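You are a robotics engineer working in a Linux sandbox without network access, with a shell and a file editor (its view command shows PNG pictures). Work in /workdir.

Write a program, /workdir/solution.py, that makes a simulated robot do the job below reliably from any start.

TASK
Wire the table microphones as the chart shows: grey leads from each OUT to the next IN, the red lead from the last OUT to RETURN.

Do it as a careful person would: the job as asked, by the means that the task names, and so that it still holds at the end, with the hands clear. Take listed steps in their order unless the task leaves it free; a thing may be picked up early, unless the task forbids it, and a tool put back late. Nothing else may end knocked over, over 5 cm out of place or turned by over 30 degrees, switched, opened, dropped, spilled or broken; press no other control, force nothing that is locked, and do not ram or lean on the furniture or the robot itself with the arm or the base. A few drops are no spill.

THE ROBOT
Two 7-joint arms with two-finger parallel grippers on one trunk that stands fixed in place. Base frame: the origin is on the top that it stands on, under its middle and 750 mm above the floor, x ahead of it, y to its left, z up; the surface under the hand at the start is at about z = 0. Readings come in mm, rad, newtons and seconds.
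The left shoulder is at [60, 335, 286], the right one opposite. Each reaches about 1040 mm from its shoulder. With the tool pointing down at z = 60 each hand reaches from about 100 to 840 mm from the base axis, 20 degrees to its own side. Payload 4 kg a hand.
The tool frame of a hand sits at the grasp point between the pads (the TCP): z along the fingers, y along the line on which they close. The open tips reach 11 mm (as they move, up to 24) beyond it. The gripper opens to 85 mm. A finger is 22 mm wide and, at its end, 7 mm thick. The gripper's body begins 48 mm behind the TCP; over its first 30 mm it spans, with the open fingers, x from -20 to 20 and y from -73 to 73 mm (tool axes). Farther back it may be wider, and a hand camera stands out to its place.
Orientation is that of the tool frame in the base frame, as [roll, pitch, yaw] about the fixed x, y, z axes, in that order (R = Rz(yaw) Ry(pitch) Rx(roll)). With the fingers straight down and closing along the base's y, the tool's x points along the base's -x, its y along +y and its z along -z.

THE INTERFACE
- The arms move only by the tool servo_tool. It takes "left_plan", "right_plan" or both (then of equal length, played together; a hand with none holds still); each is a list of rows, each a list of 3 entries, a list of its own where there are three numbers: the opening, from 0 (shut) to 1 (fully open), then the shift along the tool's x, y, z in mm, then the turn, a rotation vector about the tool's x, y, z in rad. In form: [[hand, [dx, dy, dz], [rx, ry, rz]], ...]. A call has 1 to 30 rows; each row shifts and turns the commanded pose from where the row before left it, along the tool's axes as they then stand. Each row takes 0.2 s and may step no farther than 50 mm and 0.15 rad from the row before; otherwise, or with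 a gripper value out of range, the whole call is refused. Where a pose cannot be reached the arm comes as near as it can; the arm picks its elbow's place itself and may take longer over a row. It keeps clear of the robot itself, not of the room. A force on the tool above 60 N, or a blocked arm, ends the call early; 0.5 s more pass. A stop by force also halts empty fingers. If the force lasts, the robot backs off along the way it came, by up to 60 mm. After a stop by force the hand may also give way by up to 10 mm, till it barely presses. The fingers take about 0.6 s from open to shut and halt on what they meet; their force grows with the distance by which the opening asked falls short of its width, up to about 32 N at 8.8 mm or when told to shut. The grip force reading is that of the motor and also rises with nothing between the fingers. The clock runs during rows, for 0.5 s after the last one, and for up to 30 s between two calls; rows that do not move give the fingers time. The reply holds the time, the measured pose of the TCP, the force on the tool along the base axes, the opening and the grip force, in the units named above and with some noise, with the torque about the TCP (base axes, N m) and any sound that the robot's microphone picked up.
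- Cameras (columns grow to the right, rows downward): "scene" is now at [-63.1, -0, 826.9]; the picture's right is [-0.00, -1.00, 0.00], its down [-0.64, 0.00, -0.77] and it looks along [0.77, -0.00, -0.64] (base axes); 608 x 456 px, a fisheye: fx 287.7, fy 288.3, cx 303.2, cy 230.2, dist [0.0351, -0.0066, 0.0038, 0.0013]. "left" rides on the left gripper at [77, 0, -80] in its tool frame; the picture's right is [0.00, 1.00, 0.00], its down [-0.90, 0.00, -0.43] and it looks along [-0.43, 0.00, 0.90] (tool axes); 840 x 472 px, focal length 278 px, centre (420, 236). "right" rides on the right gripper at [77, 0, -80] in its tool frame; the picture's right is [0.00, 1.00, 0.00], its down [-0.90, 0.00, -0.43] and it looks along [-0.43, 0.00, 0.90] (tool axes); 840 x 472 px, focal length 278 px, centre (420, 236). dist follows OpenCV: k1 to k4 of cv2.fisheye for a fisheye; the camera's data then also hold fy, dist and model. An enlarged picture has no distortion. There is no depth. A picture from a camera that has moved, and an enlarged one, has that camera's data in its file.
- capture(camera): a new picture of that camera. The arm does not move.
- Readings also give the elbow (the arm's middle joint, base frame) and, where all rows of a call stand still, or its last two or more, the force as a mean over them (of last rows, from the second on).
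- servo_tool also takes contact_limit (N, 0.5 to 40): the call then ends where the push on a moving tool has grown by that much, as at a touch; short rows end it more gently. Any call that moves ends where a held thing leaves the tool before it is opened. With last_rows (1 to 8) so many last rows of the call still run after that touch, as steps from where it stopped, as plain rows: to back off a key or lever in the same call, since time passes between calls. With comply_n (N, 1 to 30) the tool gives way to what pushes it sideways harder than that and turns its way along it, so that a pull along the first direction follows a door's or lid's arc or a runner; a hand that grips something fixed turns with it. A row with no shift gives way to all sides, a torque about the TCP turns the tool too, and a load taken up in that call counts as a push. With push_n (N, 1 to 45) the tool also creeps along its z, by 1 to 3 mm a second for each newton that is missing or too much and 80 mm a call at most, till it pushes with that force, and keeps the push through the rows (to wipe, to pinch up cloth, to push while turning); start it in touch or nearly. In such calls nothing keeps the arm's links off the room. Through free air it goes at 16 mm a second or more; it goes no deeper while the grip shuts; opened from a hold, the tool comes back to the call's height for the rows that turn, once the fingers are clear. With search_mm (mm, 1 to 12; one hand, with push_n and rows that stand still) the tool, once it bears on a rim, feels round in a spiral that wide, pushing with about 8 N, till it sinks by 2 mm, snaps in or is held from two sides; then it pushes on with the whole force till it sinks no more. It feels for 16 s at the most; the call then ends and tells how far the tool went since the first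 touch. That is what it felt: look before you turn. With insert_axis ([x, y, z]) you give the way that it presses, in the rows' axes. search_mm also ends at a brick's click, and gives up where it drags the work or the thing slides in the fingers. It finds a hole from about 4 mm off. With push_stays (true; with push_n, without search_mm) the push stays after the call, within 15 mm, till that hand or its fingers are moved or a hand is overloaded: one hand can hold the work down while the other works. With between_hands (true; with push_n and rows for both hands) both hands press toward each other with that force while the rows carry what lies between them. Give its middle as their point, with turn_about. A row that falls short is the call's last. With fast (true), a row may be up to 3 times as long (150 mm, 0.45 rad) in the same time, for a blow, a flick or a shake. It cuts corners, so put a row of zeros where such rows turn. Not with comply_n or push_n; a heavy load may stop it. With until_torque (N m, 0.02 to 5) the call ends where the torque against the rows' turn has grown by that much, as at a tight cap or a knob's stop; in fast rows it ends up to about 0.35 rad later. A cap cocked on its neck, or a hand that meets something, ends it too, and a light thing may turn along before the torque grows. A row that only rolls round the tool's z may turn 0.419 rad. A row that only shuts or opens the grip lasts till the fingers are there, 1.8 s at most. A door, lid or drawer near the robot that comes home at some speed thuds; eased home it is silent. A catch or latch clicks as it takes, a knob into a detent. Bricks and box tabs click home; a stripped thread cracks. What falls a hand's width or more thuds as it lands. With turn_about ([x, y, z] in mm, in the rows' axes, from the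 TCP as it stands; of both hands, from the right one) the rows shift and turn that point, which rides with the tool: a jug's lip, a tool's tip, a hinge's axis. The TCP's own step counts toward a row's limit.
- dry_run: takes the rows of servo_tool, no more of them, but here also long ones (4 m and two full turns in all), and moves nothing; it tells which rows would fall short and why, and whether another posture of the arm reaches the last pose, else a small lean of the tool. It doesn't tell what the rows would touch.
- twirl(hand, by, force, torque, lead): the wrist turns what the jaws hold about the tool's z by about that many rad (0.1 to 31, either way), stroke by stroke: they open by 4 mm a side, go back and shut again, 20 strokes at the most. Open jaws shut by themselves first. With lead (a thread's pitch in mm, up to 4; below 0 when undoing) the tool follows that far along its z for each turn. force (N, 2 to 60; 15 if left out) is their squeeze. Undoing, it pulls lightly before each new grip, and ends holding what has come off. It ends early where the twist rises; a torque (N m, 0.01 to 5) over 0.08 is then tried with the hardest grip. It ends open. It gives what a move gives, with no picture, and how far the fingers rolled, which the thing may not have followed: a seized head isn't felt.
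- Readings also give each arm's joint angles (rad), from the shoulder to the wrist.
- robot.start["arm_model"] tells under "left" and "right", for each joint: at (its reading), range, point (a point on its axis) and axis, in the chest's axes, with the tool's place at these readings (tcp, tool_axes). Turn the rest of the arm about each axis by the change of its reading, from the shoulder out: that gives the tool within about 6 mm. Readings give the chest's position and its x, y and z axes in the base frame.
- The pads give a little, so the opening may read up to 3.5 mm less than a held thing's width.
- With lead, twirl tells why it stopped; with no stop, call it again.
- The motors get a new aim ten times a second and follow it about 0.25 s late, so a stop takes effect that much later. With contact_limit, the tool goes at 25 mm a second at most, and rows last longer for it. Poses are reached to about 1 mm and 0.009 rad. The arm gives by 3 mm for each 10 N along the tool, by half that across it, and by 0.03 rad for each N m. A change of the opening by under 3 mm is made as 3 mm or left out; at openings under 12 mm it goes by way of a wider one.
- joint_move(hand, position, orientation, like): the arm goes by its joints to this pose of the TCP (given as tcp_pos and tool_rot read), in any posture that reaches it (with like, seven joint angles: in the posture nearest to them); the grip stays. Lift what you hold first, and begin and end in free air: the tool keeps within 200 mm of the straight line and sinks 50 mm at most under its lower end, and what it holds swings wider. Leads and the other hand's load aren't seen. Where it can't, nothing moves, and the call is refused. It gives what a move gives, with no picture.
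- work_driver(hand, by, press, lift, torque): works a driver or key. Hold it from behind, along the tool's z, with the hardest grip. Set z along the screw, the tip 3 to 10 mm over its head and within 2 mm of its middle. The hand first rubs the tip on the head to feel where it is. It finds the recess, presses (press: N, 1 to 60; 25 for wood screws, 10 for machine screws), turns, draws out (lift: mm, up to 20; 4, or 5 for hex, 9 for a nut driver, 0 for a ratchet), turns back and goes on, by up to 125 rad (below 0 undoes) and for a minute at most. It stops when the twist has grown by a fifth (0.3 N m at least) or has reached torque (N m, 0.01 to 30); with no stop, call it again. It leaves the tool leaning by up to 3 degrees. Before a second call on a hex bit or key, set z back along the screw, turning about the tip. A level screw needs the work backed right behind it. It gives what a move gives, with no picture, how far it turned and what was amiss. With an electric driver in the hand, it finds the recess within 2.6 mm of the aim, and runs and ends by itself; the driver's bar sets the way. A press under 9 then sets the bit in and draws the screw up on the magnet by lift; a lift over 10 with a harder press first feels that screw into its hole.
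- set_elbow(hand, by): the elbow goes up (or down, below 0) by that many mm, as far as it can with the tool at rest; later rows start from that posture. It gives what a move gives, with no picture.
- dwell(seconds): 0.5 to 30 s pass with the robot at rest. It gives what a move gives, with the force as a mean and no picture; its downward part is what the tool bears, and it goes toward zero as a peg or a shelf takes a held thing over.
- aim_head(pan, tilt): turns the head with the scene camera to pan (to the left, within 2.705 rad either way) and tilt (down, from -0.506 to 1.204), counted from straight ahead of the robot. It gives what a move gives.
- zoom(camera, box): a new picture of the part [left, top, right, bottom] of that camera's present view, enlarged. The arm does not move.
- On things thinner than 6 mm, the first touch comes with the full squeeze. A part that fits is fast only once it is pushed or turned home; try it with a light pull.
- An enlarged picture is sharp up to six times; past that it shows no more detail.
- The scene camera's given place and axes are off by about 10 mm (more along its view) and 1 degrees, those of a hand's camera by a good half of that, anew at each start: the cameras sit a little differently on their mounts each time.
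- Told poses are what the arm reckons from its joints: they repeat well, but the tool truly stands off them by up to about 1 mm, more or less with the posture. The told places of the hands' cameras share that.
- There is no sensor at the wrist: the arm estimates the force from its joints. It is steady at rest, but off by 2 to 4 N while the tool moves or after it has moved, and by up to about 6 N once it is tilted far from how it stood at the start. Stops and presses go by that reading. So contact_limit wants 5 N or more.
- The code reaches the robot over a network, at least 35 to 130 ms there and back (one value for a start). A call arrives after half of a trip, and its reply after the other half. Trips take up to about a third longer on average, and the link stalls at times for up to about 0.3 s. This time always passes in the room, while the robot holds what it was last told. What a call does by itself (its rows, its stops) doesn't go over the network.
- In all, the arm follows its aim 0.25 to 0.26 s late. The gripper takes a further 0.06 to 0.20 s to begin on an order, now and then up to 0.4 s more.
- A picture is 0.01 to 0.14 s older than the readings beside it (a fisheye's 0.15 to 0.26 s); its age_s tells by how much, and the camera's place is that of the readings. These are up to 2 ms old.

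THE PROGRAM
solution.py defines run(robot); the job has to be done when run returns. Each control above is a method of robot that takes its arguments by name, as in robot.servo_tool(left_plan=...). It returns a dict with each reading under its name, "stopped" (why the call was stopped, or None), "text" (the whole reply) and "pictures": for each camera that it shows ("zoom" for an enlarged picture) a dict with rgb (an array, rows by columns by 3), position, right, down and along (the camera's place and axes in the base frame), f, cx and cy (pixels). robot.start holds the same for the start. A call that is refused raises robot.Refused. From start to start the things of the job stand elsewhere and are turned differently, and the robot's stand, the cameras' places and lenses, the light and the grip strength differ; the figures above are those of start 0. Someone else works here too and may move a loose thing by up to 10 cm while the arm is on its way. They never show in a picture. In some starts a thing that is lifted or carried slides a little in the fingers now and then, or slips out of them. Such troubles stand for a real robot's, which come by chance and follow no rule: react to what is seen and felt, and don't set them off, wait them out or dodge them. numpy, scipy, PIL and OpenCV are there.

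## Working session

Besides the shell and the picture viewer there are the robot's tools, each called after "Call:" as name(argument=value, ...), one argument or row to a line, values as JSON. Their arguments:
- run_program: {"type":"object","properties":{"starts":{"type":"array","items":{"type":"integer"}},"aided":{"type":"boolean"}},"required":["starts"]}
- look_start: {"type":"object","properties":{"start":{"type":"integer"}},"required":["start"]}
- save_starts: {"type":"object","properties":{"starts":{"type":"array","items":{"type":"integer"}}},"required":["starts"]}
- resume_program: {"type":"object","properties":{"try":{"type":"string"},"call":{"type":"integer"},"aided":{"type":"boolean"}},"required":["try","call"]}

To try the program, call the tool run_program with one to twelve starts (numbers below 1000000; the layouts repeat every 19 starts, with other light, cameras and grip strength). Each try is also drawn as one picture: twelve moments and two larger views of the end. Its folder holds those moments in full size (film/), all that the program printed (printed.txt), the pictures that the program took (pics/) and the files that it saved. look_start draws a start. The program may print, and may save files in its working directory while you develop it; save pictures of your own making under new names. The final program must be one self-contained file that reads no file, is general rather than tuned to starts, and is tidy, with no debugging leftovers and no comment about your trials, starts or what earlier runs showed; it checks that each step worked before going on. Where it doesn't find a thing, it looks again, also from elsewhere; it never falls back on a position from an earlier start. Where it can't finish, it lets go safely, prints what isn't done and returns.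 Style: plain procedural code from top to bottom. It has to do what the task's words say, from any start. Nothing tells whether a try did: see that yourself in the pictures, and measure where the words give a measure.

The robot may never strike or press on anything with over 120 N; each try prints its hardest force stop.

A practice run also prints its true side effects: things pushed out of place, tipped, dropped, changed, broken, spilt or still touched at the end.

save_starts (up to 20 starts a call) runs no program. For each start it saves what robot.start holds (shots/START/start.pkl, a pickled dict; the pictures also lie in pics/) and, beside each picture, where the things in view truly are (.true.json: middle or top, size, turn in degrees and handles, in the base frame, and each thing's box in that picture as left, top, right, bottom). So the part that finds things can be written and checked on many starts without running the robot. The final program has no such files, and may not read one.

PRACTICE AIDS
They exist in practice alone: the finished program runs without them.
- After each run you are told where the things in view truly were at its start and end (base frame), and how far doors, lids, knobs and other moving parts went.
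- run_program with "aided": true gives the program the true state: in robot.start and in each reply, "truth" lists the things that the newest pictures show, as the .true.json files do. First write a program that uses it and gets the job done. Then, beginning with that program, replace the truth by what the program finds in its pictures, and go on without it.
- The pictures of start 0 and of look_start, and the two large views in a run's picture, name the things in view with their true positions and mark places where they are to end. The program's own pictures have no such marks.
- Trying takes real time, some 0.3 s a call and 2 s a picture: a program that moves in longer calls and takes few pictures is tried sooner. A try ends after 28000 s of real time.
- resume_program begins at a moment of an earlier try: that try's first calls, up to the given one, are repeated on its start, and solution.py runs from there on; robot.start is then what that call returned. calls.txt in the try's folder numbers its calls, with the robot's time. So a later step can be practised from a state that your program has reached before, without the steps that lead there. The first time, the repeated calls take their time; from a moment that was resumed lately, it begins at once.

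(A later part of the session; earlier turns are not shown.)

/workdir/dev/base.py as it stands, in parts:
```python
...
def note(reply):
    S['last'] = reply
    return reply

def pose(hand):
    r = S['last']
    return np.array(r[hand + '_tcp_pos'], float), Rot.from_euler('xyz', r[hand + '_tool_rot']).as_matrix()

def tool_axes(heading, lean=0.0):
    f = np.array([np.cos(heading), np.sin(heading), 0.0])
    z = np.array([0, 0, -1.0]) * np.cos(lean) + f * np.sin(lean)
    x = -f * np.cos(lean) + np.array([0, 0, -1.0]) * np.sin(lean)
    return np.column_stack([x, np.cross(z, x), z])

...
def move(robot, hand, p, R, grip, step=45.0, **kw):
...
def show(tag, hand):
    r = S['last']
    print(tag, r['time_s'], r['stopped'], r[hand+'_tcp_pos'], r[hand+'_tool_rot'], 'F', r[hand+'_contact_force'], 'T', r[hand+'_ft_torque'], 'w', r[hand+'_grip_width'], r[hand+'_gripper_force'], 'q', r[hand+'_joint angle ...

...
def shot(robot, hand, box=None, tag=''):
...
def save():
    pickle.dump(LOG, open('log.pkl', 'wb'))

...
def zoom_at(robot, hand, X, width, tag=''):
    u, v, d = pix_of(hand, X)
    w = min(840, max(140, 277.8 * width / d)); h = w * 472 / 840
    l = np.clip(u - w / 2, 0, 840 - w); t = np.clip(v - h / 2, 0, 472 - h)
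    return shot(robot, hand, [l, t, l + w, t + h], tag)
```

View /workdir/pics/a.png

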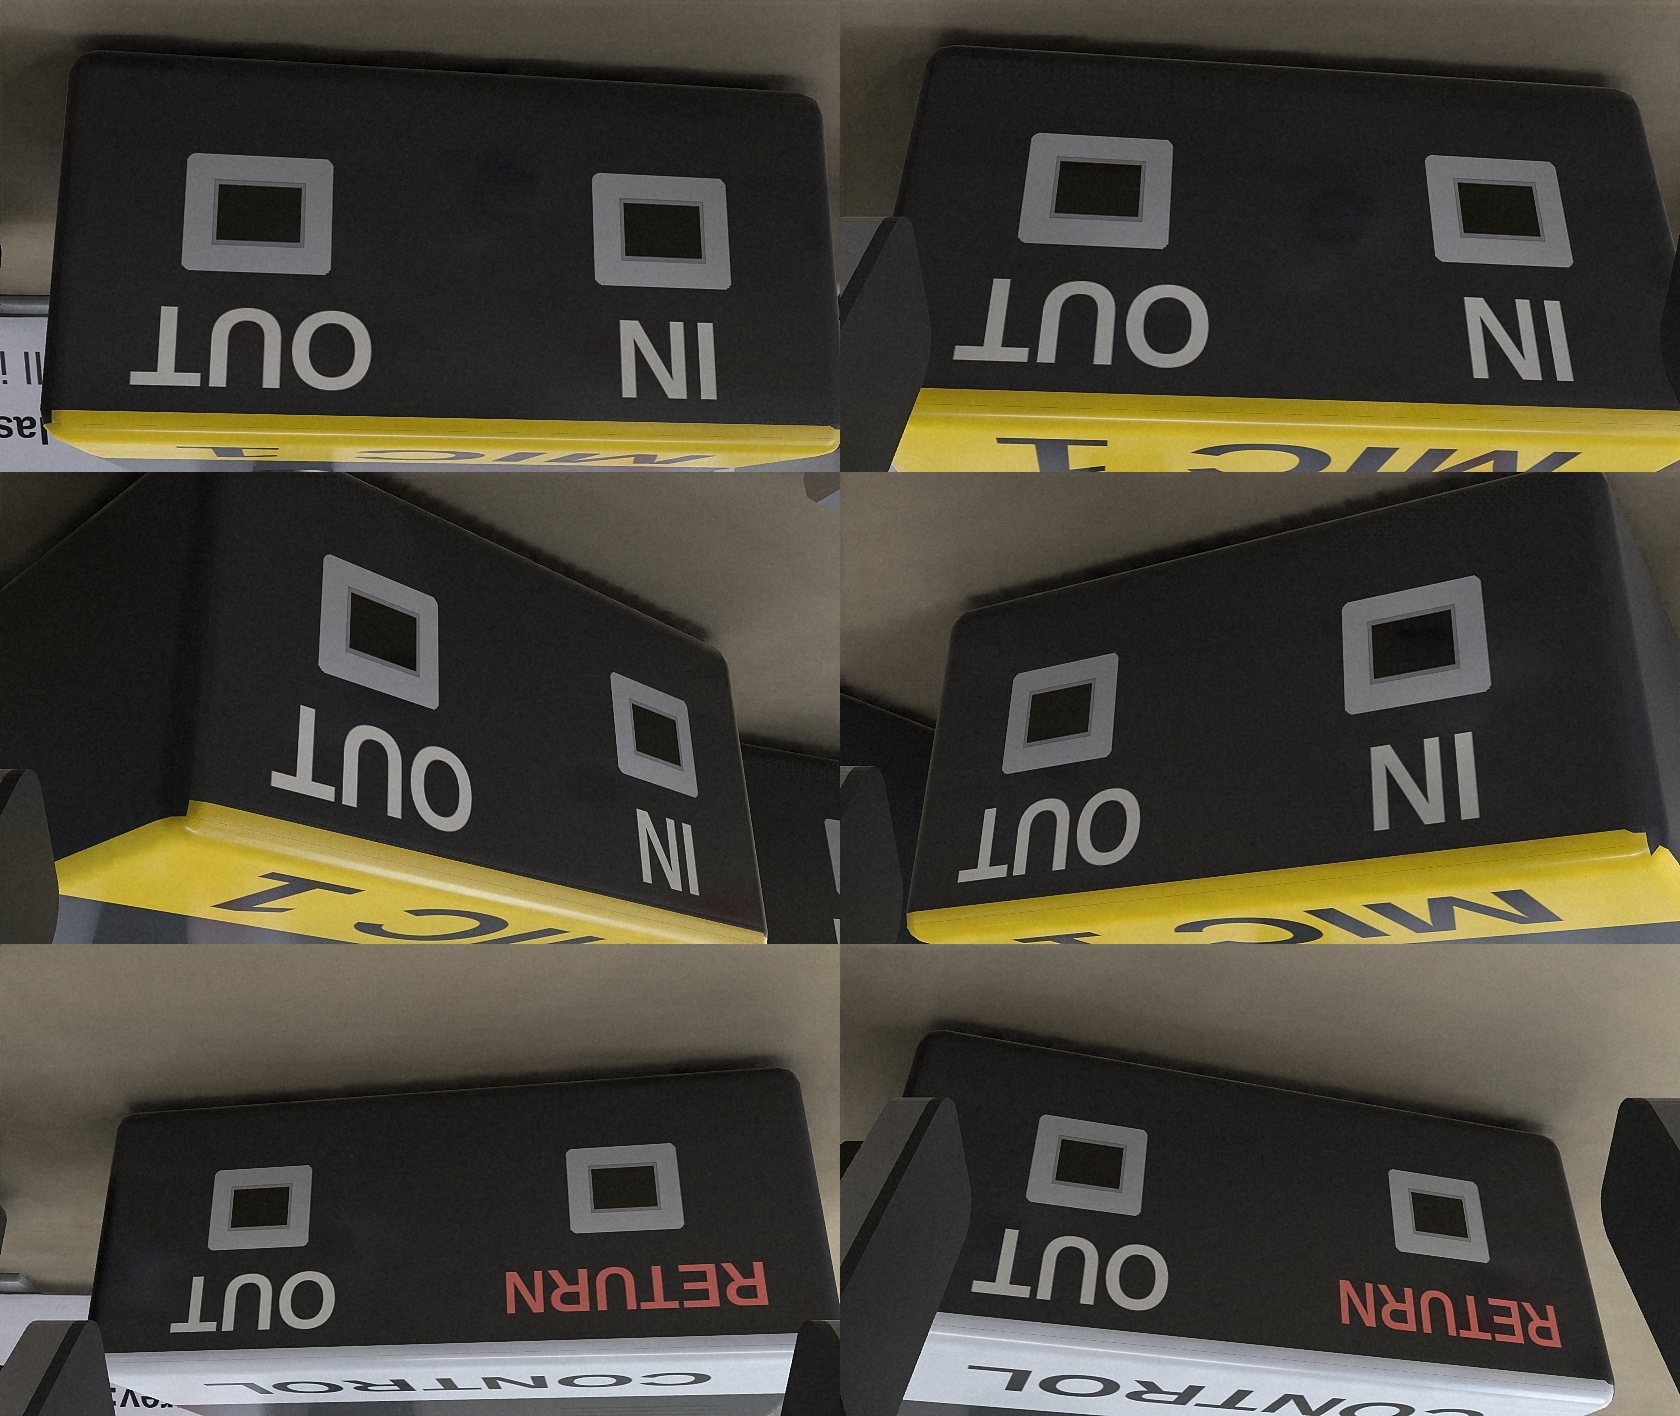

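View /workdir/pics/b.png

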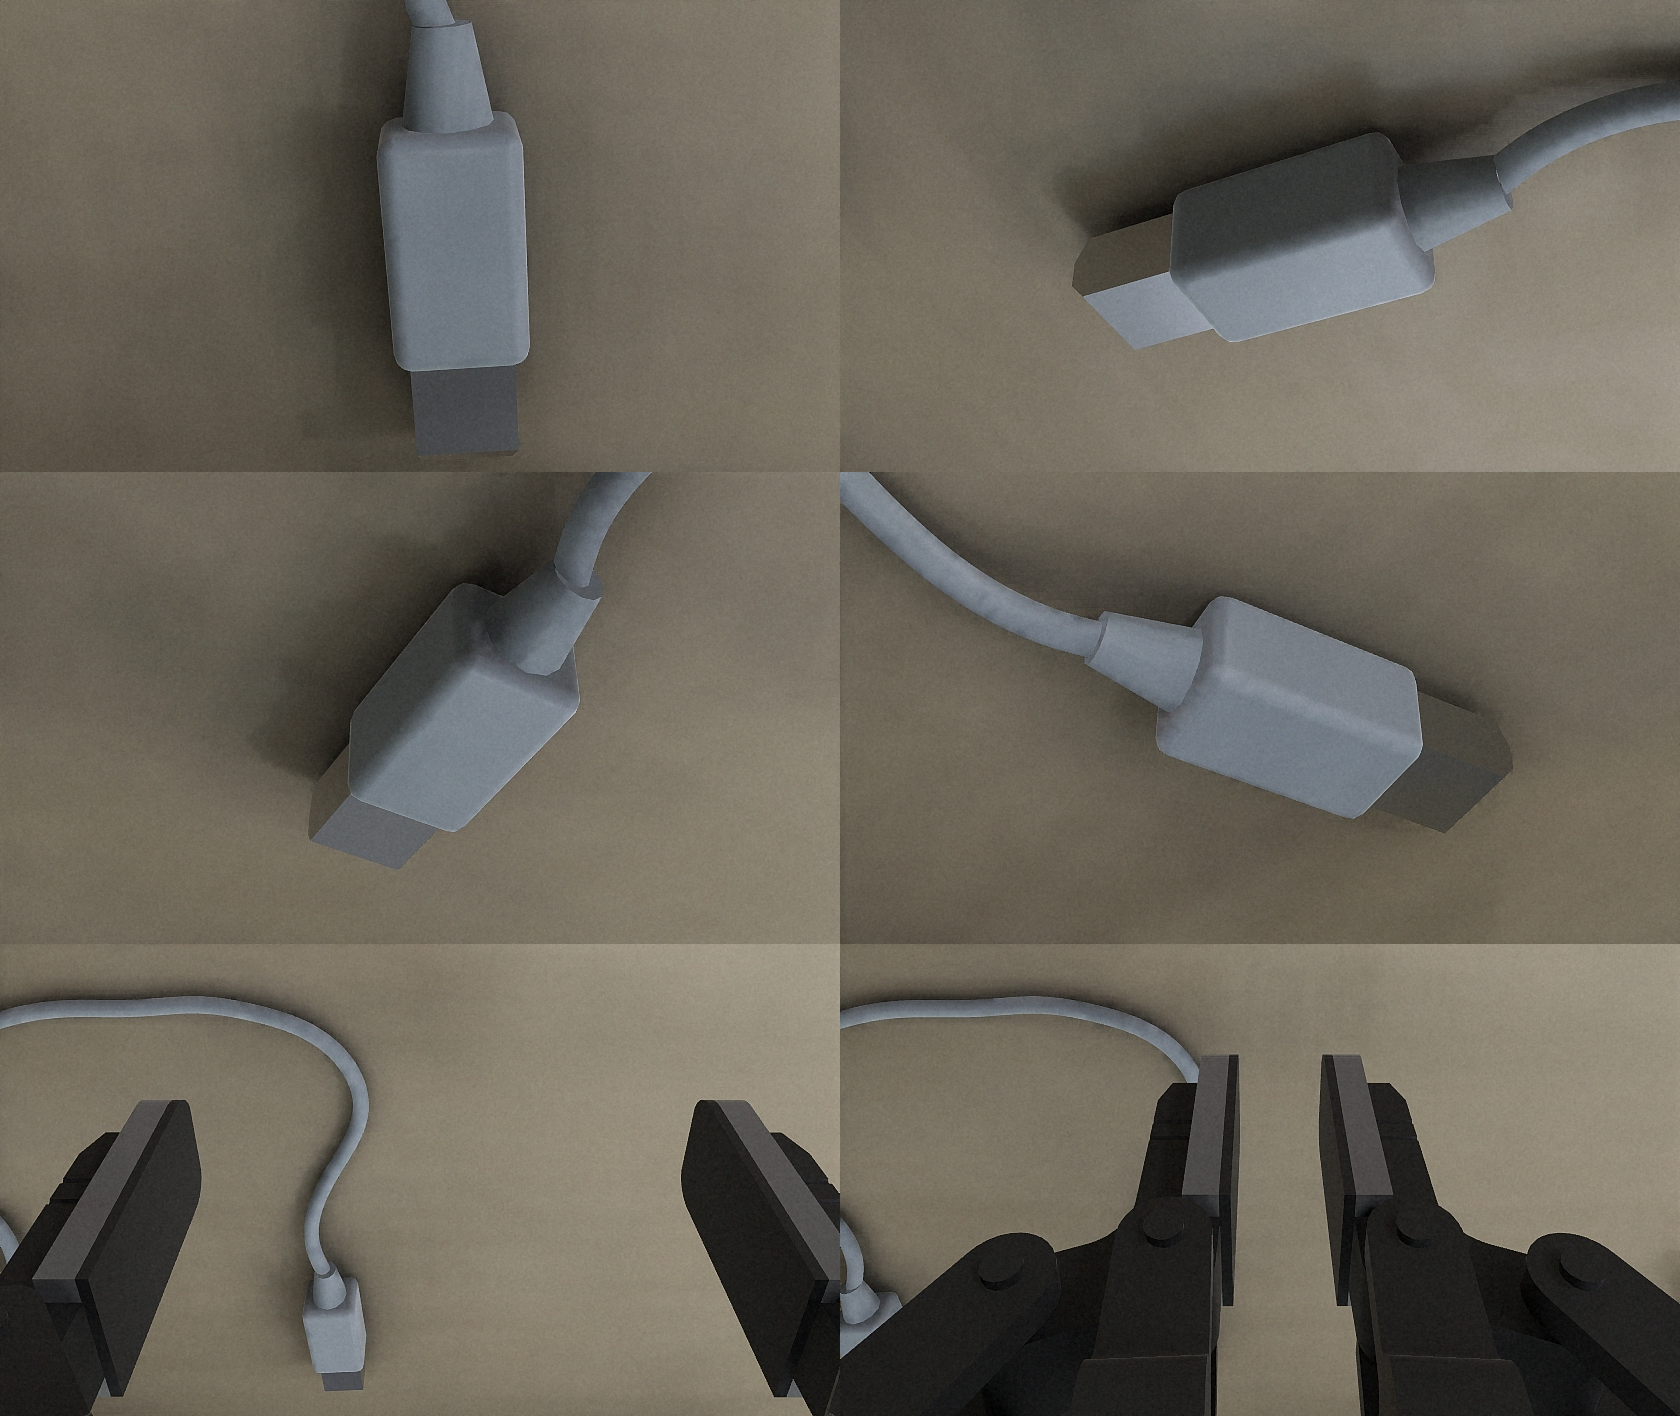

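```bash
cd /workdir; cat > dev/ba1.py <<'E'
import pickle,cv2,numpy as np
from scipy.optimize import least_squares
from scipy.spatial.transform import Rotation as Rot
from scipy.ndimage import map_coordinates, gaussian_filter
L=pickle.load(open('runs/004_start0/log.pkl','rb'))
V=[l for l in L if l['tag'] in('mic1','ctl')]
def quads(rgb):
    g=cv2.GaussianBlur(rgb.mean(2).astype(np.float32),(0,0),1.0)
    m=(g>70).astype(np.uint8)
    cs,hi=cv2.findContours(m,cv2.RETR_CCOMP,cv2.CHAIN_APPROX_NONE)
    out=[]
    for i,c in enumerate(cs):
        if hi[0][i][3]<0 and hi[0][i][2]>=0 and 1500<cv2.contourArea(c)<40000:
            res=[]
            for cc,sg in((c,1),(cs[hi[0][i][2]],-1)):
                a=cv2.approxPolyDP(cc,0.04*cv2.arcLength(cc,True),True)[:,0].astype(float)
                if len(a)!=4 or cv2.contourArea(cc)>1.15*cv2.contourArea(a.astype(np.float32)): break
                ctr=a.mean(0); a=a[np.argsort(np.arctan2(*(a-ctr).T[::-1]))]
                lines=[]
                for k in range(4):
                    p,q=a[k],a[(k+1)%4]; t=(q-p)/np.linalg.norm(q-p); n=np.array([t[1],-t[0]])
                    P=p+(q-p)*np.linspace(.2,.8,20)[:,None]; s=np.arange(-8,8.01,.25)
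                    X=P[:,None]+s[None,:,None]*n
                    pr=map_coordinates(g,[X[...,1],X[...,0]],order=3); d=-sg*np.gradient(pr,axis=1)
                    w=np.clip(d-0.6*d.max(1,keepdims=True),0,None); e=P+n*((w*s).sum(1)/w.sum(1))[:,None]
                    m0=e.mean(0); nn=np.linalg.svd(e-m0)[2][1]; lines.append([*nn,-nn@m0])
                C=[np.cross(lines[k-1],lines[k]) for k in range(4)]
                res.append(np.array([c_[:2]/c_[2] for c_ in C]))
            if len(res)==2: out.append(res)
    return sorted(out,key=lambda r:r[0][:,0].mean())
for v in V:
    v['q']=quads(v['pic']['rgb']); 
    pic=v['pic']; print(len(v['q']), np.round(v['R'].T@(pic['position']-v['p']),2), np.round(v['R'].T@pic['along'],4))
def proj(v,X,cam,fs=1):
    pic=v['pic']; Rc=np.array([pic['right'],pic['down'],pic['along']])
    c=(X-pic['position'])@Rc.T
    c=(c-cam[:3])@Rot.from_rotvec(cam[3:]).as_matrix()
    return np.c_[fs*pic['f']*c[:,0]/c[:,2]+pic['cx']-.5,fs*pic['f']*c[:,1]/c[:,2]+pic['cy']-.5]
def res(x,free_f):
    cam=x[:6]; zs,w,h,wi,hi,di=x[6:12]; out=[]
    for v in V:
        b=x[12:16] if v['tag']=='mic1' else x[16:20]
        f=np.array([np.cos(b[2]),np.sin(b[2]),0]); r=np.array([f[1],-f[0],0]); o=np.array([b[0],b[1],zs]); up=np.array([0,0,1.])
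        if len(v['q'])!=2: continue
        for q,side in zip(v['q'],(1,-1)):
            for c,(a,bb,d) in zip(q,((w,h,0),(wi,hi,di))):
                X=np.array([o+r*side*b[3]/2+f*d+r*su*a/2+up*sv*bb/2 for su,sv in((1,-1),(-1,-1),(-1,1),(1,1))])
                out.append((proj(v,X,cam,x[20] if free_f else 1)-c).ravel())
    return np.concatenate(out)
x0=np.r_[np.zeros(6),28,24,20,13,10,0,475,-75,-1.7,70,660,-85,-1.4,80,1]
np.set_printoptions(precision=3,suppress=True,linewidth=200)
for ff in (0,1):
    r=least_squares(res,x0,args=(ff,)); print(r.x, np.sqrt(np.mean(r.fun**2))); print(np.sqrt((r.fun.reshape(-1,32)**2).mean(1)))
E
python3 dev/ba1.py
```

```text
2 [ 76.44   0.98 -81.04] [-4.314e-01  9.000e-04  9.021e-01]
2 [ 77.05   0.78 -80.47] [-4.312e-01  3.000e-04  9.023e-01]
2 [ 75.76   1.1  -80.21] [-4.291e-01 -6.000e-04  9.032e-01]
2 [ 76.89   0.51 -80.86] [-4.316e-01  6.000e-04  9.021e-01]
2 [ 76.58   1.   -80.9 ] [-0.4312 -0.0025  0.9023]
2 [ 76.1    1.55 -80.95] [-4.290e-01 -8.000e-04  9.033e-01]
2 [ 77.85   1.16 -80.89] [-4.308e-01 -3.000e-04  9.026e-01]
2 [ 76.46   1.7  -80.89] [-4.316e-01 -9.000e-04  9.022e-01]
2 [ 76.86   1.34 -80.93] [-4.305e-01 -5.000e-04  9.026e-01]
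2 [ 76.15   1.49 -80.73] [-4.309e-01 -6.000e-04  9.024e-01]
[ -3.936  -2.318  -4.203   0.001  -0.002  -0.003  30.075  23.315  19.301  13.122   9.111  -0.321 478.806 -52.884  -1.699  66.452 660.499 -85.905  -1.392  80.54    1.   ] 0.9338167157803723
[1.258 0.76  1.245 0.946 1.337 0.672 1.07  0.712 0.319 0.352]
[ -3.873  -2.64   -2.107   0.002  -0.002  -0.003  29.577  23.368  19.318  13.152   9.12   -0.318 478.837 -52.78   -1.699  66.607 660.523 -85.894  -1.392  80.802   0.988] 0.9139664522385447
[1.281 0.73  1.158 1.018 1.296 0.659 1.08  0.547 0.349 0.317]
```

```bash
cd /workdir; cat > dev/pl1.py <<'E'
import pickle,cv2,numpy as np
from scipy.spatial.transform import Rotation as Rot
from scipy.optimize import least_squares
L=pickle.load(open('runs/004_start0/log.pkl','rb'))
V=[l for l in L if l['tag']=='plug']
cam=np.array([-3.936,-2.318,-4.203,0.001,-0.002,-0.003])
def proj(v,X,fs=1):
    pic=v['pic']; Rc=np.array([pic['right'],pic['down'],pic['along']])
    c=(np.atleast_2d(X)-pic['position'])@Rc.T
    c=(c-cam[:3])@Rot.from_rotvec(cam[3:]).as_matrix()
    return np.c_[fs*pic['f']*c[:,0]/c[:,2]+pic['cx']-.5,fs*pic['f']*c[:,1]/c[:,2]+pic['cy']-.5]
def tri(obs):
    r=least_squares(lambda X:np.concatenate([proj(V[i],X)[0]-p for i,p in obs]),[591,24,7.])
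    return np.round(r.x,2),np.round(np.abs(r.fun).max(),1)
print('tipL',tri([(0,(416,455)),(1,(1084-840,296)),(2,(309,838-472)),(3,(1446-840,833-472))]))
print('tipR',tri([(0,(518,450)),(1,(1135-840,349)),(2,(399,869-472)),(3,(1513-840,768-472))]))
print('boot end',tri([(0,(442,20)),(1,(1503-840,182)),(2,(578,582-472)),(3,(1096-840,637-472))]))
h=np.radians(-86); f=np.array([np.cos(h),np.sin(h),0]); r=np.array([f[1],-f[0],0]); u=np.array([0,0,1.])
o=np.array([591.3,23.2,6.5])
ims=[]
for v in V:
    im=v['pic']['rgb'][:,:,::-1].copy()
    for (a,b,w,hh) in((12.5,23.5,11.7,8),(-13.5,12.5,15,13)):
        P=np.array([o+f*x+r*y*w/2+u*z*hh/2 for x in(a,b) for y in(-1,1) for z in(-1,1)]); q=proj(v,P)
        for i in range(8):
            for j in range(i):
                if bin(i^j).count('1')==1: cv2.line(im,tuple((q[i]*16).astype(int)),tuple((q[j]*16).astype(int)),(0,255,0),1,cv2.LINE_AA,4)
    ims.append(im)
cv2.imwrite('pics/a.png',np.vstack([np.hstack(ims[:2]),np.hstack(ims[2:])]))
E
python3 dev/pl1.py
```

```text
tipL (array([587.52,   0.81,  10.3 ]), np.float64(6.5))
tipR (array([599.98,   1.1 ,   9.56]), np.float64(6.9))
boot end (array([589.98,  48.71,   6.57]), np.float64(11.6))
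```

View /workdir/pics/a.png

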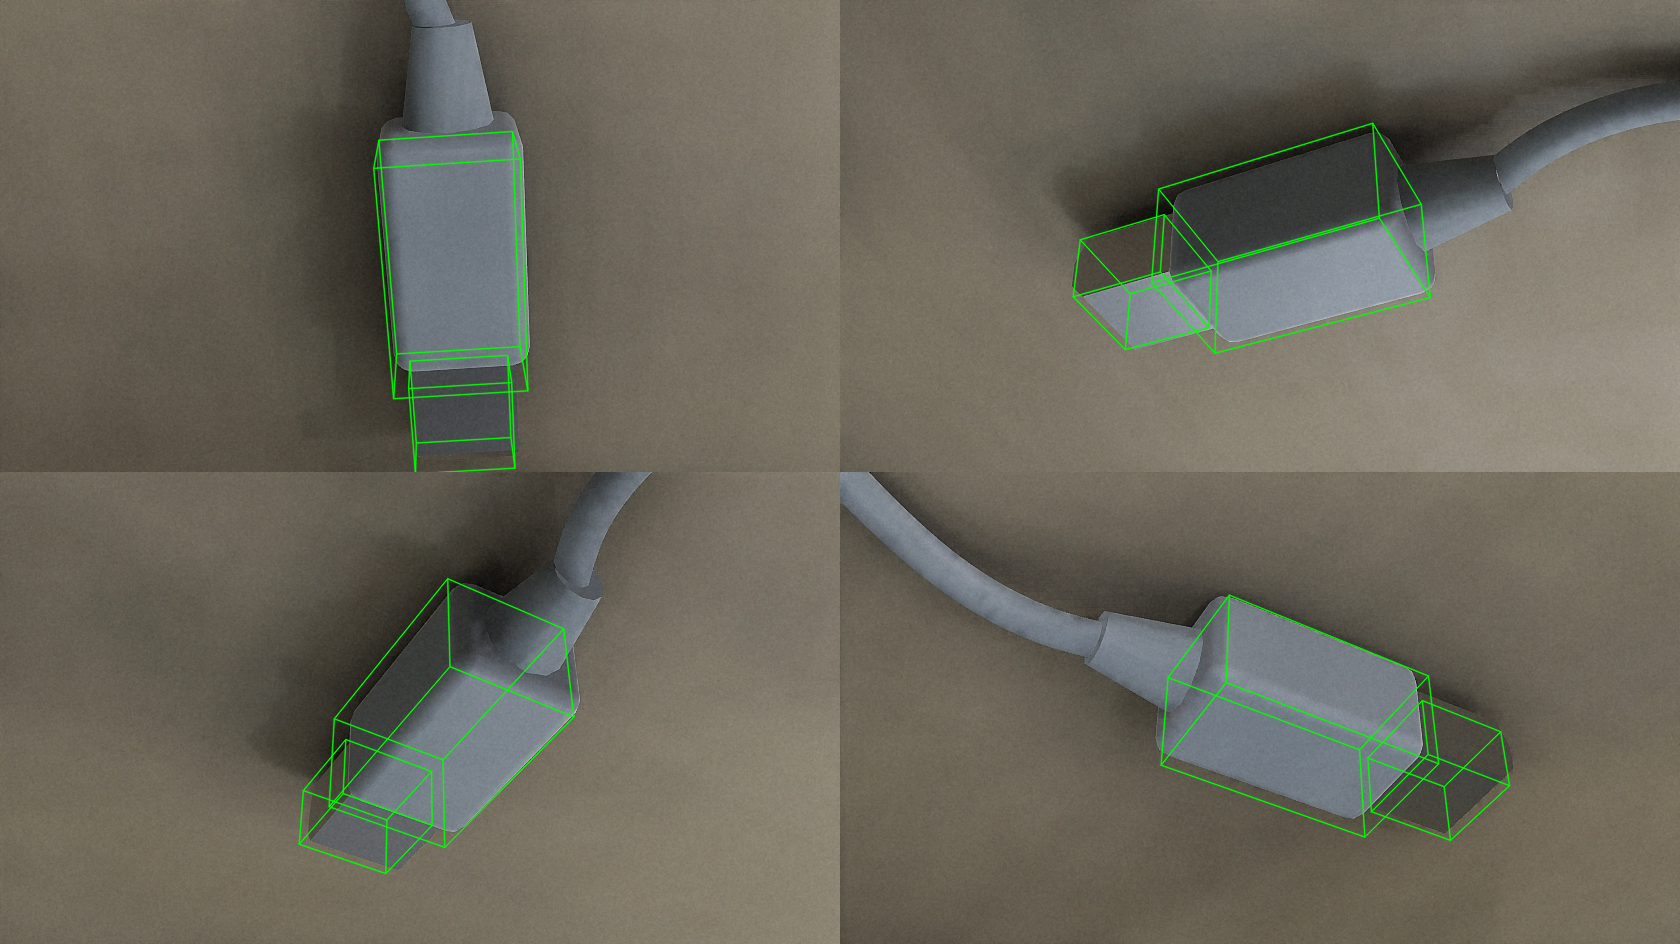

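```bash
cd /workdir; cat >> dev/base.py <<'E'

def settle(robot, hand, p, R, grip, n=3):
    for i in range(n):
        move(robot, hand, p, R, grip)
        p1, R1 = pose(hand)
        print('   err', np.round(p1 - p, 2), np.round(Rot.from_matrix(R1 @ R.T).as_rotvec(), 4))
def vec(h): return np.array([np.cos(h), np.sin(h), 0.0])
E
cat > dev/e3.py <<'E'
def run(robot):
    note(robot.start)
    R = tool_axes(-np.pi/2, 0.0)
    r = note(robot.joint_move(hand='left', position=[450, 120, 250], orientation=Rot.from_matrix(R).as_euler('xyz').tolist()))
    lean = 0.25
    for c, hp, s, hs in [([591.6, 23.8, 6.5], np.radians(-86), [621.1, -93.0, 30], -1.392)]:
        c = np.array(c); s = np.array(s)
        R = tool_axes(hp, lean)
        tipc = c - vec(hp) * 3; tipc[2] = 4.5
        p = tipc - R[:, 2] * 23
        move(robot, 'left', p + [0, 0, 40], R, 0.4)
        settle(robot, 'left', p + [0,0,15], R, 0.4)
        zoom_at(robot, 'left', c, 100, 'pre')
        settle(robot, 'left', p, R, 0.4); show('down', 'left')
        zoom_at(robot, 'left', c, 100, 'pre')
        note(robot.servo_tool(left_plan=[[0.0, [0,0,0], [0,0,0]]]*2)); show('shut', 'left')
        zoom_at(robot, 'left', c, 100, 'held')
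        p1, R1 = pose('left')
        tip = R1.T @ (c + vec(hp) * 24.5 - p1)
        print('tip in tool', tip)
        move(robot, 'left', p + [0, 0, 35], R, 0.0); show('up', 'left')
        R = tool_axes(hs, lean)
        p = s - vec(hs) * 25 - R @ tip
        settle(robot, 'left', p, R, 0.0); show('front', 'left')
        shot(robot, 'left', tag='front')
        zoom_at(robot, 'left', s - vec(hs) * 25, 100, 'front')
        p = s - vec(hs) * 3 - R @ tip
        settle(robot, 'left', p, R, 0.0); show('near', 'left')
        zoom_at(robot, 'left', s - vec(hs) * 15, 80, 'near')
        for i in range(14):
            r = note(robot.servo_tool(left_plan=[[0.0, (R.T @ vec(hs) * 1.5).tolist(), [0,0,0]]] + [[0.0, [0,0,0], [0,0,0]]]*2))
            p1, R1 = pose('left'); d = p1 + R1 @ tip - s
            print(i, 'depth', round(d @ vec(hs), 2), 'lat', round(d @ vec(hs - np.pi/2), 2), round(d[2], 2), 'F', round(np.dot(r['left_contact_force'], vec(hs)), 1), r['left_contact_force'], r['stopped'], [l for l in r['text'].split('\n') if not l.startswith(('left', 'right', 'time', 'chest', 'head'))], [k for k in r if not k.startswith(('left', 'right', 'time', 'chest', 'head'))])
        zoom_at(robot, 'left', s - vec(hs) * 15, 80, 'in')
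        note(robot.servo_tool(left_plan=[[0.4, [0,0,0], [0,0,0]]]*2)); show('open', 'left')
        p1, R1 = pose('left')
        move(robot, 'left', p1 - R1[:, 2] * 40, R1, 0.4)
        zoom_at(robot, 'left', s - vec(hs) * 15, 100, 'after')
        move(robot, 'left', p1 - R1[:, 2] * 100, R1, 1.0)
        shot(robot, 'left', tag='after')
    save()
E
cat dev/base.py dev/e3.py > solution.py
cat > dev/sheet.py <<'E'
import sys,pickle,cv2,numpy as np
def sheet(name,ims,c=2,scale=1.0):
    ims=[cv2.resize(np.ascontiguousarray(i[:,:,::-1]),(int(840*scale),int(472*scale)),interpolation=cv2.INTER_AREA) for i in ims]
    while len(ims)%c: ims.append(np.zeros_like(ims[0]))
    cv2.imwrite(name,np.vstack([np.hstack(ims[i:i+c]) for i in range(0,len(ims),c)]))
if __name__=='__main__':
    L=pickle.load(open(sys.argv[1]+'/log.pkl','rb'))
    idx=eval(sys.argv[2]) if len(sys.argv)>2 else range(len(L))
    c=int(sys.argv[3]) if len(sys.argv)>3 else 2
    sheet('/workdir/pics/a.png',[L[i]['pic']['rgb'] for i in idx],c,min(1.0,1.8/c))
E
```

```text
(no output)
```

Call:
run_program(
  starts=[0],
)

```text
start 0: the program ran to its end; ended at 48 s after 42 calls; force stops 0; side effects: none; picture: runs/005_start0/film.png
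truly, at the start (base frame, mm): short grey lead middle [541.0, 98.0, 3.0]; grey plug middle [591.0, 24.0, 7.0], turned -176.0 degrees; grey plug middle [501.0, 18.0, 7.0], turned -176.0 degrees; short grey lead middle [387.0, 139.0, 3.0]; grey plug middle [466.0, 96.0, 7.0], turned -149.0 degrees; grey plug middle [389.0, 49.0, 7.0], turned -149.0 degrees; short grey lead middle [200.0, 137.0, 3.0]; grey plug middle [243.0, 61.0, 7.0], turned -178.0 degrees; grey plug middle [153.0, 58.0, 7.0], turned -178.0 degrees; long red lead middle [459.0, 207.0, 2.0]; red plug middle [754.0, 43.0, 7.0], turned 172.0 degrees; red plug middle [130.0, 131.0, 7.0], turned 172.0 degrees; green table microphone middle [296.0, -133.0, 126.0], turned 179.0 degrees; yellow table microphone middle [467.0, -134.0, 126.0], turned 172.0 degrees; wiring chart middle [376.0, -333.0, 133.0], turned 179.0 degrees; blue table microphone middle [138.0, -127.0, 126.0], turned 173.0 degrees
truly, at the end (base frame, mm): short grey lead middle [584.0, 32.0, 11.0]; grey plug middle [619.0, -81.0, 30.0], turned -170.0 degrees; grey plug middle [499.0, 8.0, 7.0], turned 144.0 degrees; short grey lead middle [387.0, 139.0, 3.0]; grey plug middle [466.0, 96.0, 7.0], turned -149.0 degrees; grey plug middle [389.0, 49.0, 7.0], turned -149.0 degrees; short grey lead middle [200.0, 137.0, 3.0]; grey plug middle [243.0, 61.0, 7.0], turned -178.0 degrees; grey plug middle [153.0, 58.0, 7.0], turned -178.0 degrees; long red lead middle [459.0, 207.0, 2.0]; red plug middle [754.0, 43.0, 7.0], turned 172.0 degrees; red plug middle [130.0, 131.0, 7.0], turned 172.0 degrees; control unit middle [671.0, -149.0, 39.0], turned -170.0 degrees; yellow table microphone middle [467.0, -134.0, 126.0], turned 172.0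 degrees; black knob middle [825.0, -60.0, 13.0], turned 0.0 degrees; black knob middle [885.0, -60.0, 13.0], turned 0.0 degrees
0.89, 0.932, -1.436]
shut 21.4 None [591.1, 32.9, 26.8] [3.136, 0.253, 1.639] F [-0.3, -0.6, -1.3] T [-0.15, -0.03, -0.05] w 15.3 31.3 q [0.686, 0.977, 0.55, 1.4, -0.89, 0.93, -1.435]
tip in tool [-27.46156436  -0.23887129  28.06649723]
up 22.3 None [590.5, 31.7, 61.3] [3.14, 0.252, 1.641] F [0.8, -0.4, -0.9] T [0.03, 0.18, 0.03] w 15.3 31.5 q [0.702, 0.927, 0.576, 1.381, -0.846, 0.993, -1.485]
   err [1.18 1.14 0.1 ] [0.0033 0.0041 0.0005]
   err [-0.92 -0.36  0.2 ] [ 0.0026 -0.0031  0.0003]
   err [ 0.28 -0.06  0.  ] [-0.0066 -0.0028  0.0018]
front 25.0 None [611.2, -35.4, 50.4] [3.14, 0.257, 1.751] F [0.2, 3.1, 0.2] T [-0.49, 0.02, 0.0] w 15.3 32.1 q [0.768, 1.025, 0.597, 1.201, -0.862, 1.018, -1.738]
   err [ 0.27  0.99 -0.5 ] [0.0039 0.0062 0.001 ]
   err [-0.63 -0.51 -0.1 ] [ 0.0026 -0.0031 -0.0067]
   err [ 0.07 -0.41  0.6 ] [-0.0066 -0.0028  0.0008]
near 27.5 None [614.9, -57.4, 51.0] [3.14, 0.257, 1.75] F [0.0, 1.0, -1.2] T [-0.23, 0.13, 0.13] w 15.3 32.2 q [0.784, 1.052, 0.6, 1.131, -0.855, 1.04, -1.798]
0 depth -0.8 lat -0.16 0.94 F -0.9 [0.0, 0.9, -1.4] None [] ['stopped', 'text', 'pictures']
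1 depth 0.47 lat 0.2 -0.16 F -1.8 [-0.9, 1.7, -0.8] None [] ['stopped', 'text', 'pictures']
2 depth 1.13 lat 0.32 0.27 F -4.4 [-4.0, 3.7, -0.5] None [] ['stopped', 'text', 'pictures']
3 depth 2.06 lat 0.6 0.2 F -5.4 [-4.3, 4.7, 0.0] None [] ['stopped', 'text', 'pictures']
4 depth 3.61 lat 1.07 0.3 F -7.2 [-5.9, 6.3, 0.7] None [] ['stopped', 'text', 'pictures']
5 depth 3.8 lat 0.91 0.13 F -8.0 [-6.3, 7.0, 0.9] None [] ['stopped', 'text', 'pictures']
6 depth 6.18 lat 0.89 0.2 F -6.8 [-5.0, 6.0, 0.1] None [] ['stopped', 'text', 'pictures']
7 depth 6.45 lat 0.84 0.23 F -8.5 [-6.4, 7.5, 0.8] None [] ['stopped', 'text', 'pictures']
8 depth 7.16 lat 0.83 0.2 F -10.4 [-7.5, 9.2, 1.4] None [] ['stopped', 'text', 'pictures']
9 depth 7.63 lat 0.79 0.23 F -12.0 [-8.2, 10.7, 1.8] None [] ['stopped', 'text', 'pictures']
10 depth 7.96 lat 0.96 0.17 F -13.4 [-8.9, 12.0, 2.1] None [] ['stopped', 'text', 'pictures']
11 depth 8.53 lat 1.02 0.1 F -14.7 [-9.3, 13.3, 2.2] None [] ['stopped', 'text', 'pictures']
12 depth 12.65 lat 0.8 0.1 F -11.6 [-7.4, 10.5, 1.2] None ['heard: snap'] ['stopped', 'text', 'heard', 'pictures']
13 depth 12.72 lat 0.75 0.04 F -13.6 [-8.3, 12.3, 1.9] None [] ['stopped', 'text', 'pictures']
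open 46.0 None [617.0, -72.5, 50.5] [-3.134, 0.248, 1.749] F [-0.6, 2.4, -1.7] T [-0.42, 0.14, 0.0] w 34.0 0.1 q [0.789, 1.08, 0.602, 1.059, -0.841, 1.079, -1.85]
```

```bash
cd /workdir; cat runs/005_start0/printed.txt | cut -c1-220; python3 dev/sheet.py runs/005_start0 "range(1,9)"
```

```text
   err [ 0.11 -0.47 -0.88] [-0.0026 -0.0056 -0.0002]
   err [-0.09  0.63  0.32] [-0.0013  0.0034  0.0075]
   err [-0.79 -0.27 -0.08] [-0.0006 -0.0055 -0.0002]
   err [0.61 0.23 0.32] [ 0.0067  0.004  -0.0005]
   err [-0.39 -1.07  0.02] [-0.0012  0.0034 -0.0015]
   err [-0.09  0.33 -0.38] [-0.0016 -0.0055 -0.0002]
down 20.0 None [590.9, 32.8, 26.4] [3.136, 0.252, 1.639] F [-0.8, 0.4, -2.4] T [-0.19, -0.05, 0.03] w 34.4 0.0 q [0.688, 0.979, 0.55, 1.4, -0.89, 0.932, -1.436]
shut 21.4 None [591.1, 32.9, 26.8] [3.136, 0.253, 1.639] F [-0.3, -0.6, -1.3] T [-0.15, -0.03, -0.05] w 15.3 31.3 q [0.686, 0.977, 0.55, 1.4, -0.89, 0.93, -1.435]
tip in tool [-27.46156436  -0.23887129  28.06649723]
up 22.3 None [590.5, 31.7, 61.3] [3.14, 0.252, 1.641] F [0.8, -0.4, -0.9] T [0.03, 0.18, 0.03] w 15.3 31.5 q [0.702, 0.927, 0.576, 1.381, -0.846, 0.993, -1.485]
   err [1.18 1.14 0.1 ] [0.0033 0.0041 0.0005]
   err [-0.92 -0.36  0.2 ] [ 0.0026 -0.0031  0.0003]
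   err [ 0.28 -0.06  0.  ] [-0.0066 -0.0028  0.0018]
front 25.0 None [611.2, -35.4, 50.4] [3.14, 0.257, 1.751] F [0.2, 3.1, 0.2] T [-0.49, 0.02, 0.0] w 15.3 32.1 q [0.768, 1.025, 0.597, 1.201, -0.862, 1.018, -1.738]
   err [ 0.27  0.99 -0.5 ] [0.0039 0.0062 0.001 ]
   err [-0.63 -0.51 -0.1 ] [ 0.0026 -0.0031 -0.0067]
   err [ 0.07 -0.41  0.6 ] [-0.0066 -0.0028  0.0008]
near 27.5 None [614.9, -57.4, 51.0] [3.14, 0.257, 1.75] F [0.0, 1.0, -1.2] T [-0.23, 0.13, 0.13] w 15.3 32.2 q [0.784, 1.052, 0.6, 1.131, -0.855, 1.04, -1.798]
0 depth -0.8 lat -0.16 0.94 F -0.9 [0.0, 0.9, -1.4] None [] ['stopped', 'text', 'pictures']
1 depth 0.47 lat 0.2 -0.16 F -1.8 [-0.9, 1.7, -0.8] None [] ['stopped', 'text', 'pictures']
2 depth 1.13 lat 0.32 0.27 F -4.4 [-4.0, 3.7, -0.5] None [] ['stopped', 'text', 'pictures']
3 depth 2.06 lat 0.6 0.2 F -5.4 [-4.3, 4.7, 0.0] None [] ['stopped', 'text', 'pictures']
4 depth 3.61 lat 1.07 0.3 F -7.2 [-5.9, 6.3, 0.7] None [] ['stopped', 'text', 'pictures']
5 depth 3.8 lat 0.91 0.13 F -8.0 [-6.3, 7.0, 0.9] None [] ['stopped', 'text', 'pictures']
6 depth 6.18 lat 0.89 0.2 F -6.8 [-5.0, 6.0, 0.1] None [] ['stopped', 'text', 'pictures']
7 depth 6.45 lat 0.84 0.23 F -8.5 [-6.4, 7.5, 0.8] None [] ['stopped', 'text', 'pictures']
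8 depth 7.16 lat 0.83 0.2 F -10.4 [-7.5, 9.2, 1.4] None [] ['stopped', 'text', 'pictures']
9 depth 7.63 lat 0.79 0.23 F -12.0 [-8.2, 10.7, 1.8] None [] ['stopped', 'text', 'pictures']
10 depth 7.96 lat 0.96 0.17 F -13.4 [-8.9, 12.0, 2.1] None [] ['stopped', 'text', 'pictures']
11 depth 8.53 lat 1.02 0.1 F -14.7 [-9.3, 13.3, 2.2] None [] ['stopped', 'text', 'pictures']
12 depth 12.65 lat 0.8 0.1 F -11.6 [-7.4, 10.5, 1.2] None ['heard: snap'] ['stopped', 'text', 'heard', 'pictures']
13 depth 12.72 lat 0.75 0.04 F -13.6 [-8.3, 12.3, 1.9] None [] ['stopped', 'text', 'pictures']
open 46.0 None [617.0, -72.5, 50.5] [-3.134, 0.248, 1.749] F [-0.6, 2.4, -1.7] T [-0.42, 0.14, 0.0] w 34.0 0.1 q [0.789, 1.08, 0.602, 1.059, -0.841, 1.079, -1.85]
```

View /workdir/pics/a.png

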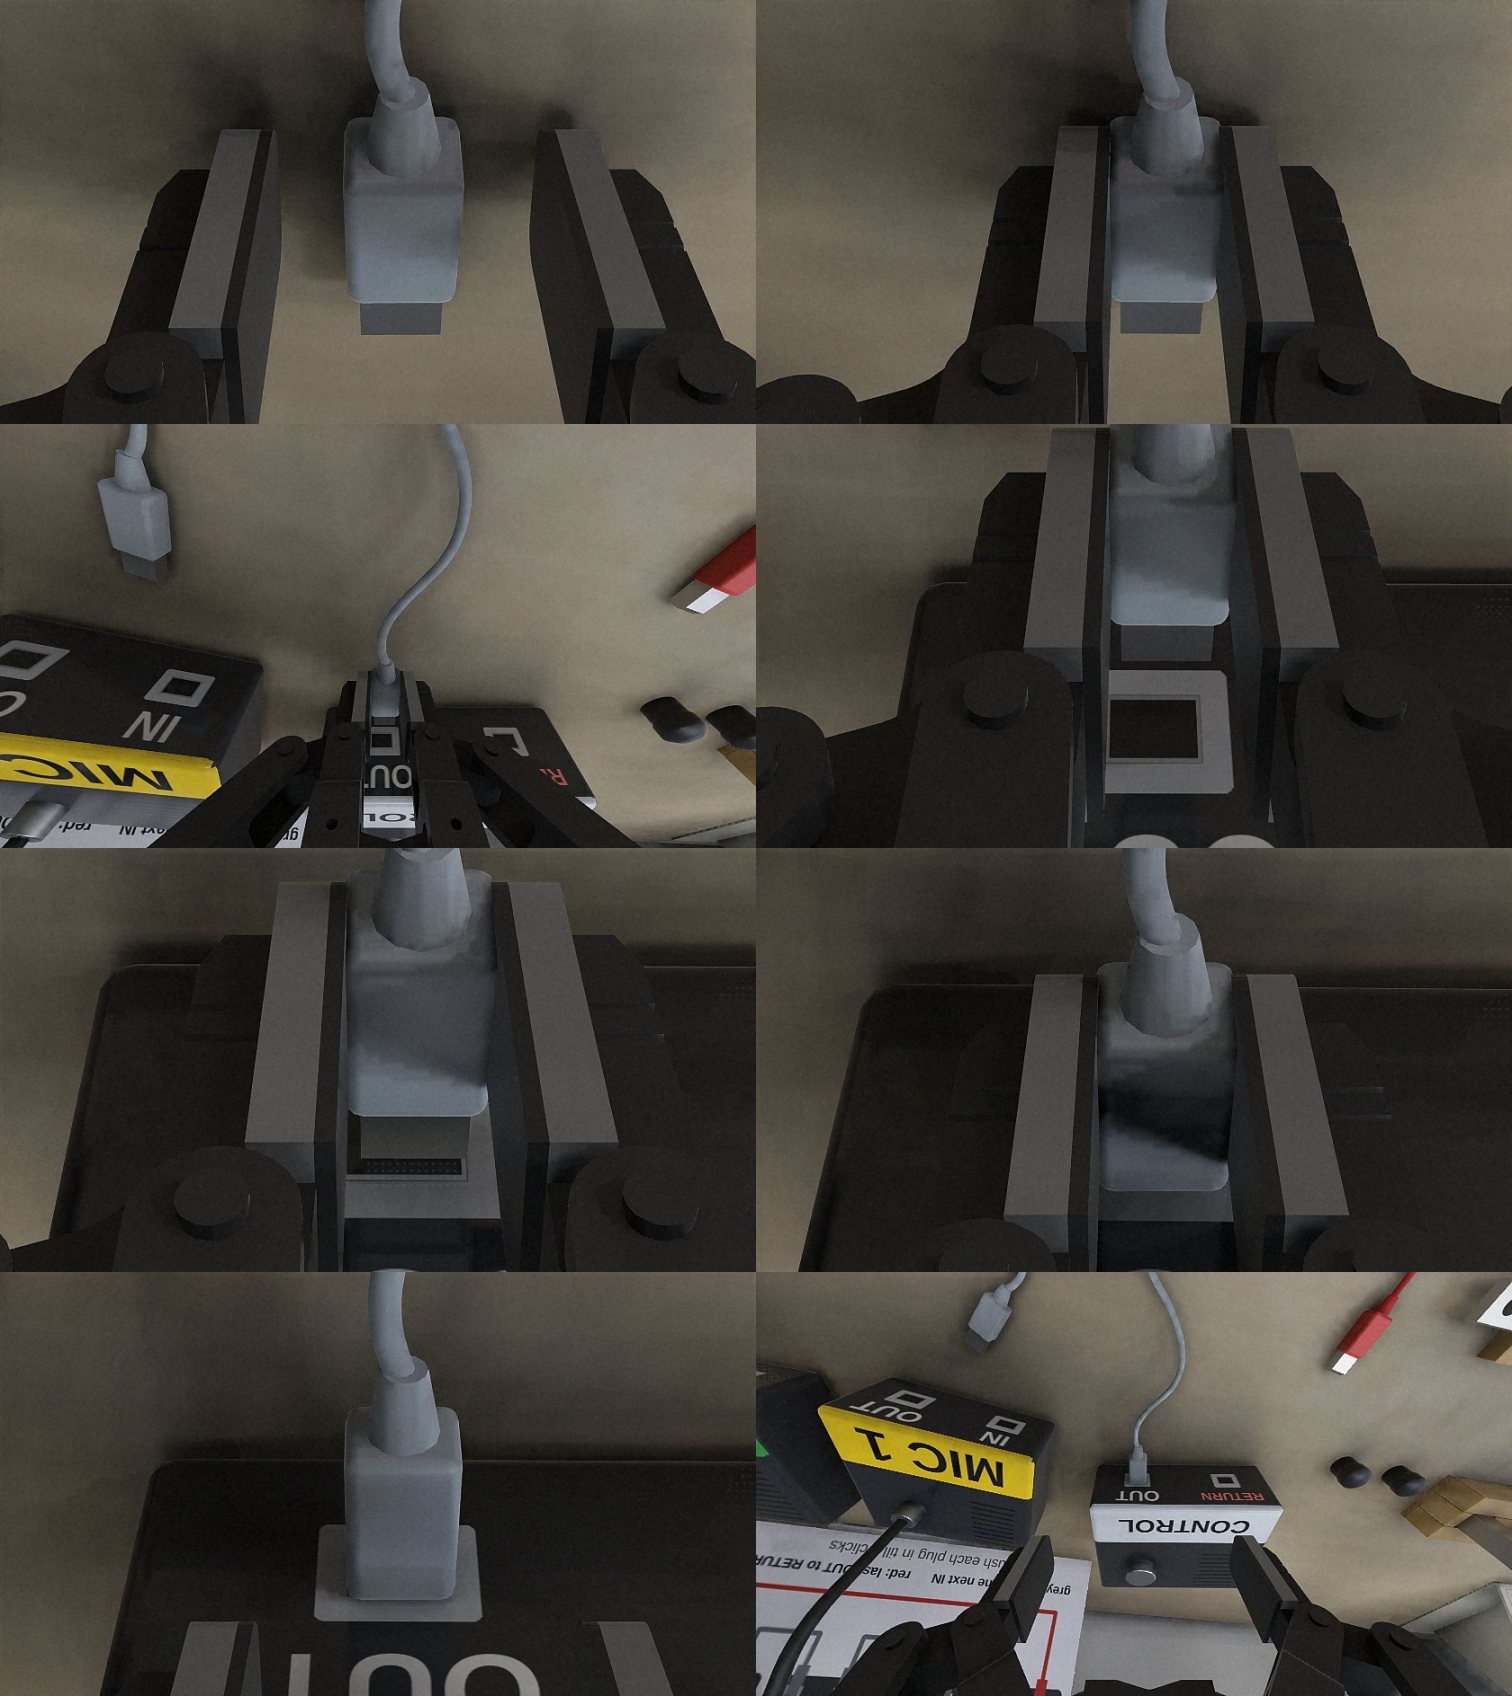

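```bash
cd /workdir; cat > dev/e4.py <<'E'
def extra(r):
    return [l for l in r['text'].split('\n') if not l.startswith(('left_', 'right_', 'left joints', 'time', 'chest', 'head'))]
def run(robot):
    note(robot.dwell(seconds=0.5))
    lean = 0.25
    for c, hp, s, hs in [([499.3, 7.8, 6.5], np.radians(-126), [511.5, -57.1, 30], -1.699)]:
        c = np.array(c); s = np.array(s)
        R = tool_axes(hp, lean)
        tipc = c - vec(hp) * 3; tipc[2] = 4.5
        p = tipc - R[:, 2] * 23
        move(robot, 'left', p + [0, 0, 110], R, 0.4)
        move(robot, 'left', p + [0, 0, 40], R, 0.4)
        settle(robot, 'left', p, R, 0.4, 1); show('down', 'left')
        zoom_at(robot, 'left', c, 100, 'pre')
        note(robot.servo_tool(left_plan=[[0.0, [0,0,0], [0,0,0]]]*2)); show('shut', 'left')
        zoom_at(robot, 'left', c, 100, 'held')
        p1, R1 = pose('left')
        tip = R1.T @ (c + vec(hp) * 24.5 - p1); tip[1] = 0
        print('tip in tool', tip)
        move(robot, 'left', p + [0, 0, 35], R, 0.0); show('up', 'left')
        R = tool_axes(hs, lean)
        p = s - vec(hs) * 12 - R @ tip
        settle(robot, 'left', p, R, 0.0, 1); show('front', 'left')
        zoom_at(robot, 'left', s - vec(hs) * 25, 80, 'front')
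        p = s - vec(hs) * 3 - R @ tip
        settle(robot, 'left', p, R, 0.0, 1); show('near', 'left')
        zoom_at(robot, 'left', s - vec(hs) * 15, 80, 'near')
        for i, st in enumerate([1.5]*26 + [-2]*20):
            r = note(robot.servo_tool(left_plan=[[0.0, (R.T @ vec(hs) * st).tolist(), [0,0,0]]] + [[0.0, [0,0,0], [0,0,0]]]*2))
            p1, R1 = pose('left'); d = p1 + R1 @ tip - s
            print(i, 'depth', round(d @ vec(hs), 2), 'lat', round(d @ vec(hs - np.pi/2), 2), round(d[2], 2), 'F', round(np.dot(r['left_contact_force'], vec(hs)), 1), r['left_contact_force'], r['stopped'], extra(r))
            if i in (12, 25): zoom_at(robot, 'left', s - vec(hs) * 15, 80, 'in')
        zoom_at(robot, 'left', s - vec(hs) * 15, 80, 'in')
        note(robot.servo_tool(left_plan=[[0.4, [0,0,0], [0,0,0]]]*2)); show('open', 'left')
        p1, R1 = pose('left')
        move(robot, 'left', p1 - R1[:, 2] * 100, R1, 1.0)
        shot(robot, 'left', tag='after')
    save()
E
cat dev/base.py dev/e4.py > solution.py; tail -3 runs/005_start0/calls.txt
```

```text
40 46.8 s zoom
41 47.8 s servo_tool
42 47.9 s capture
```

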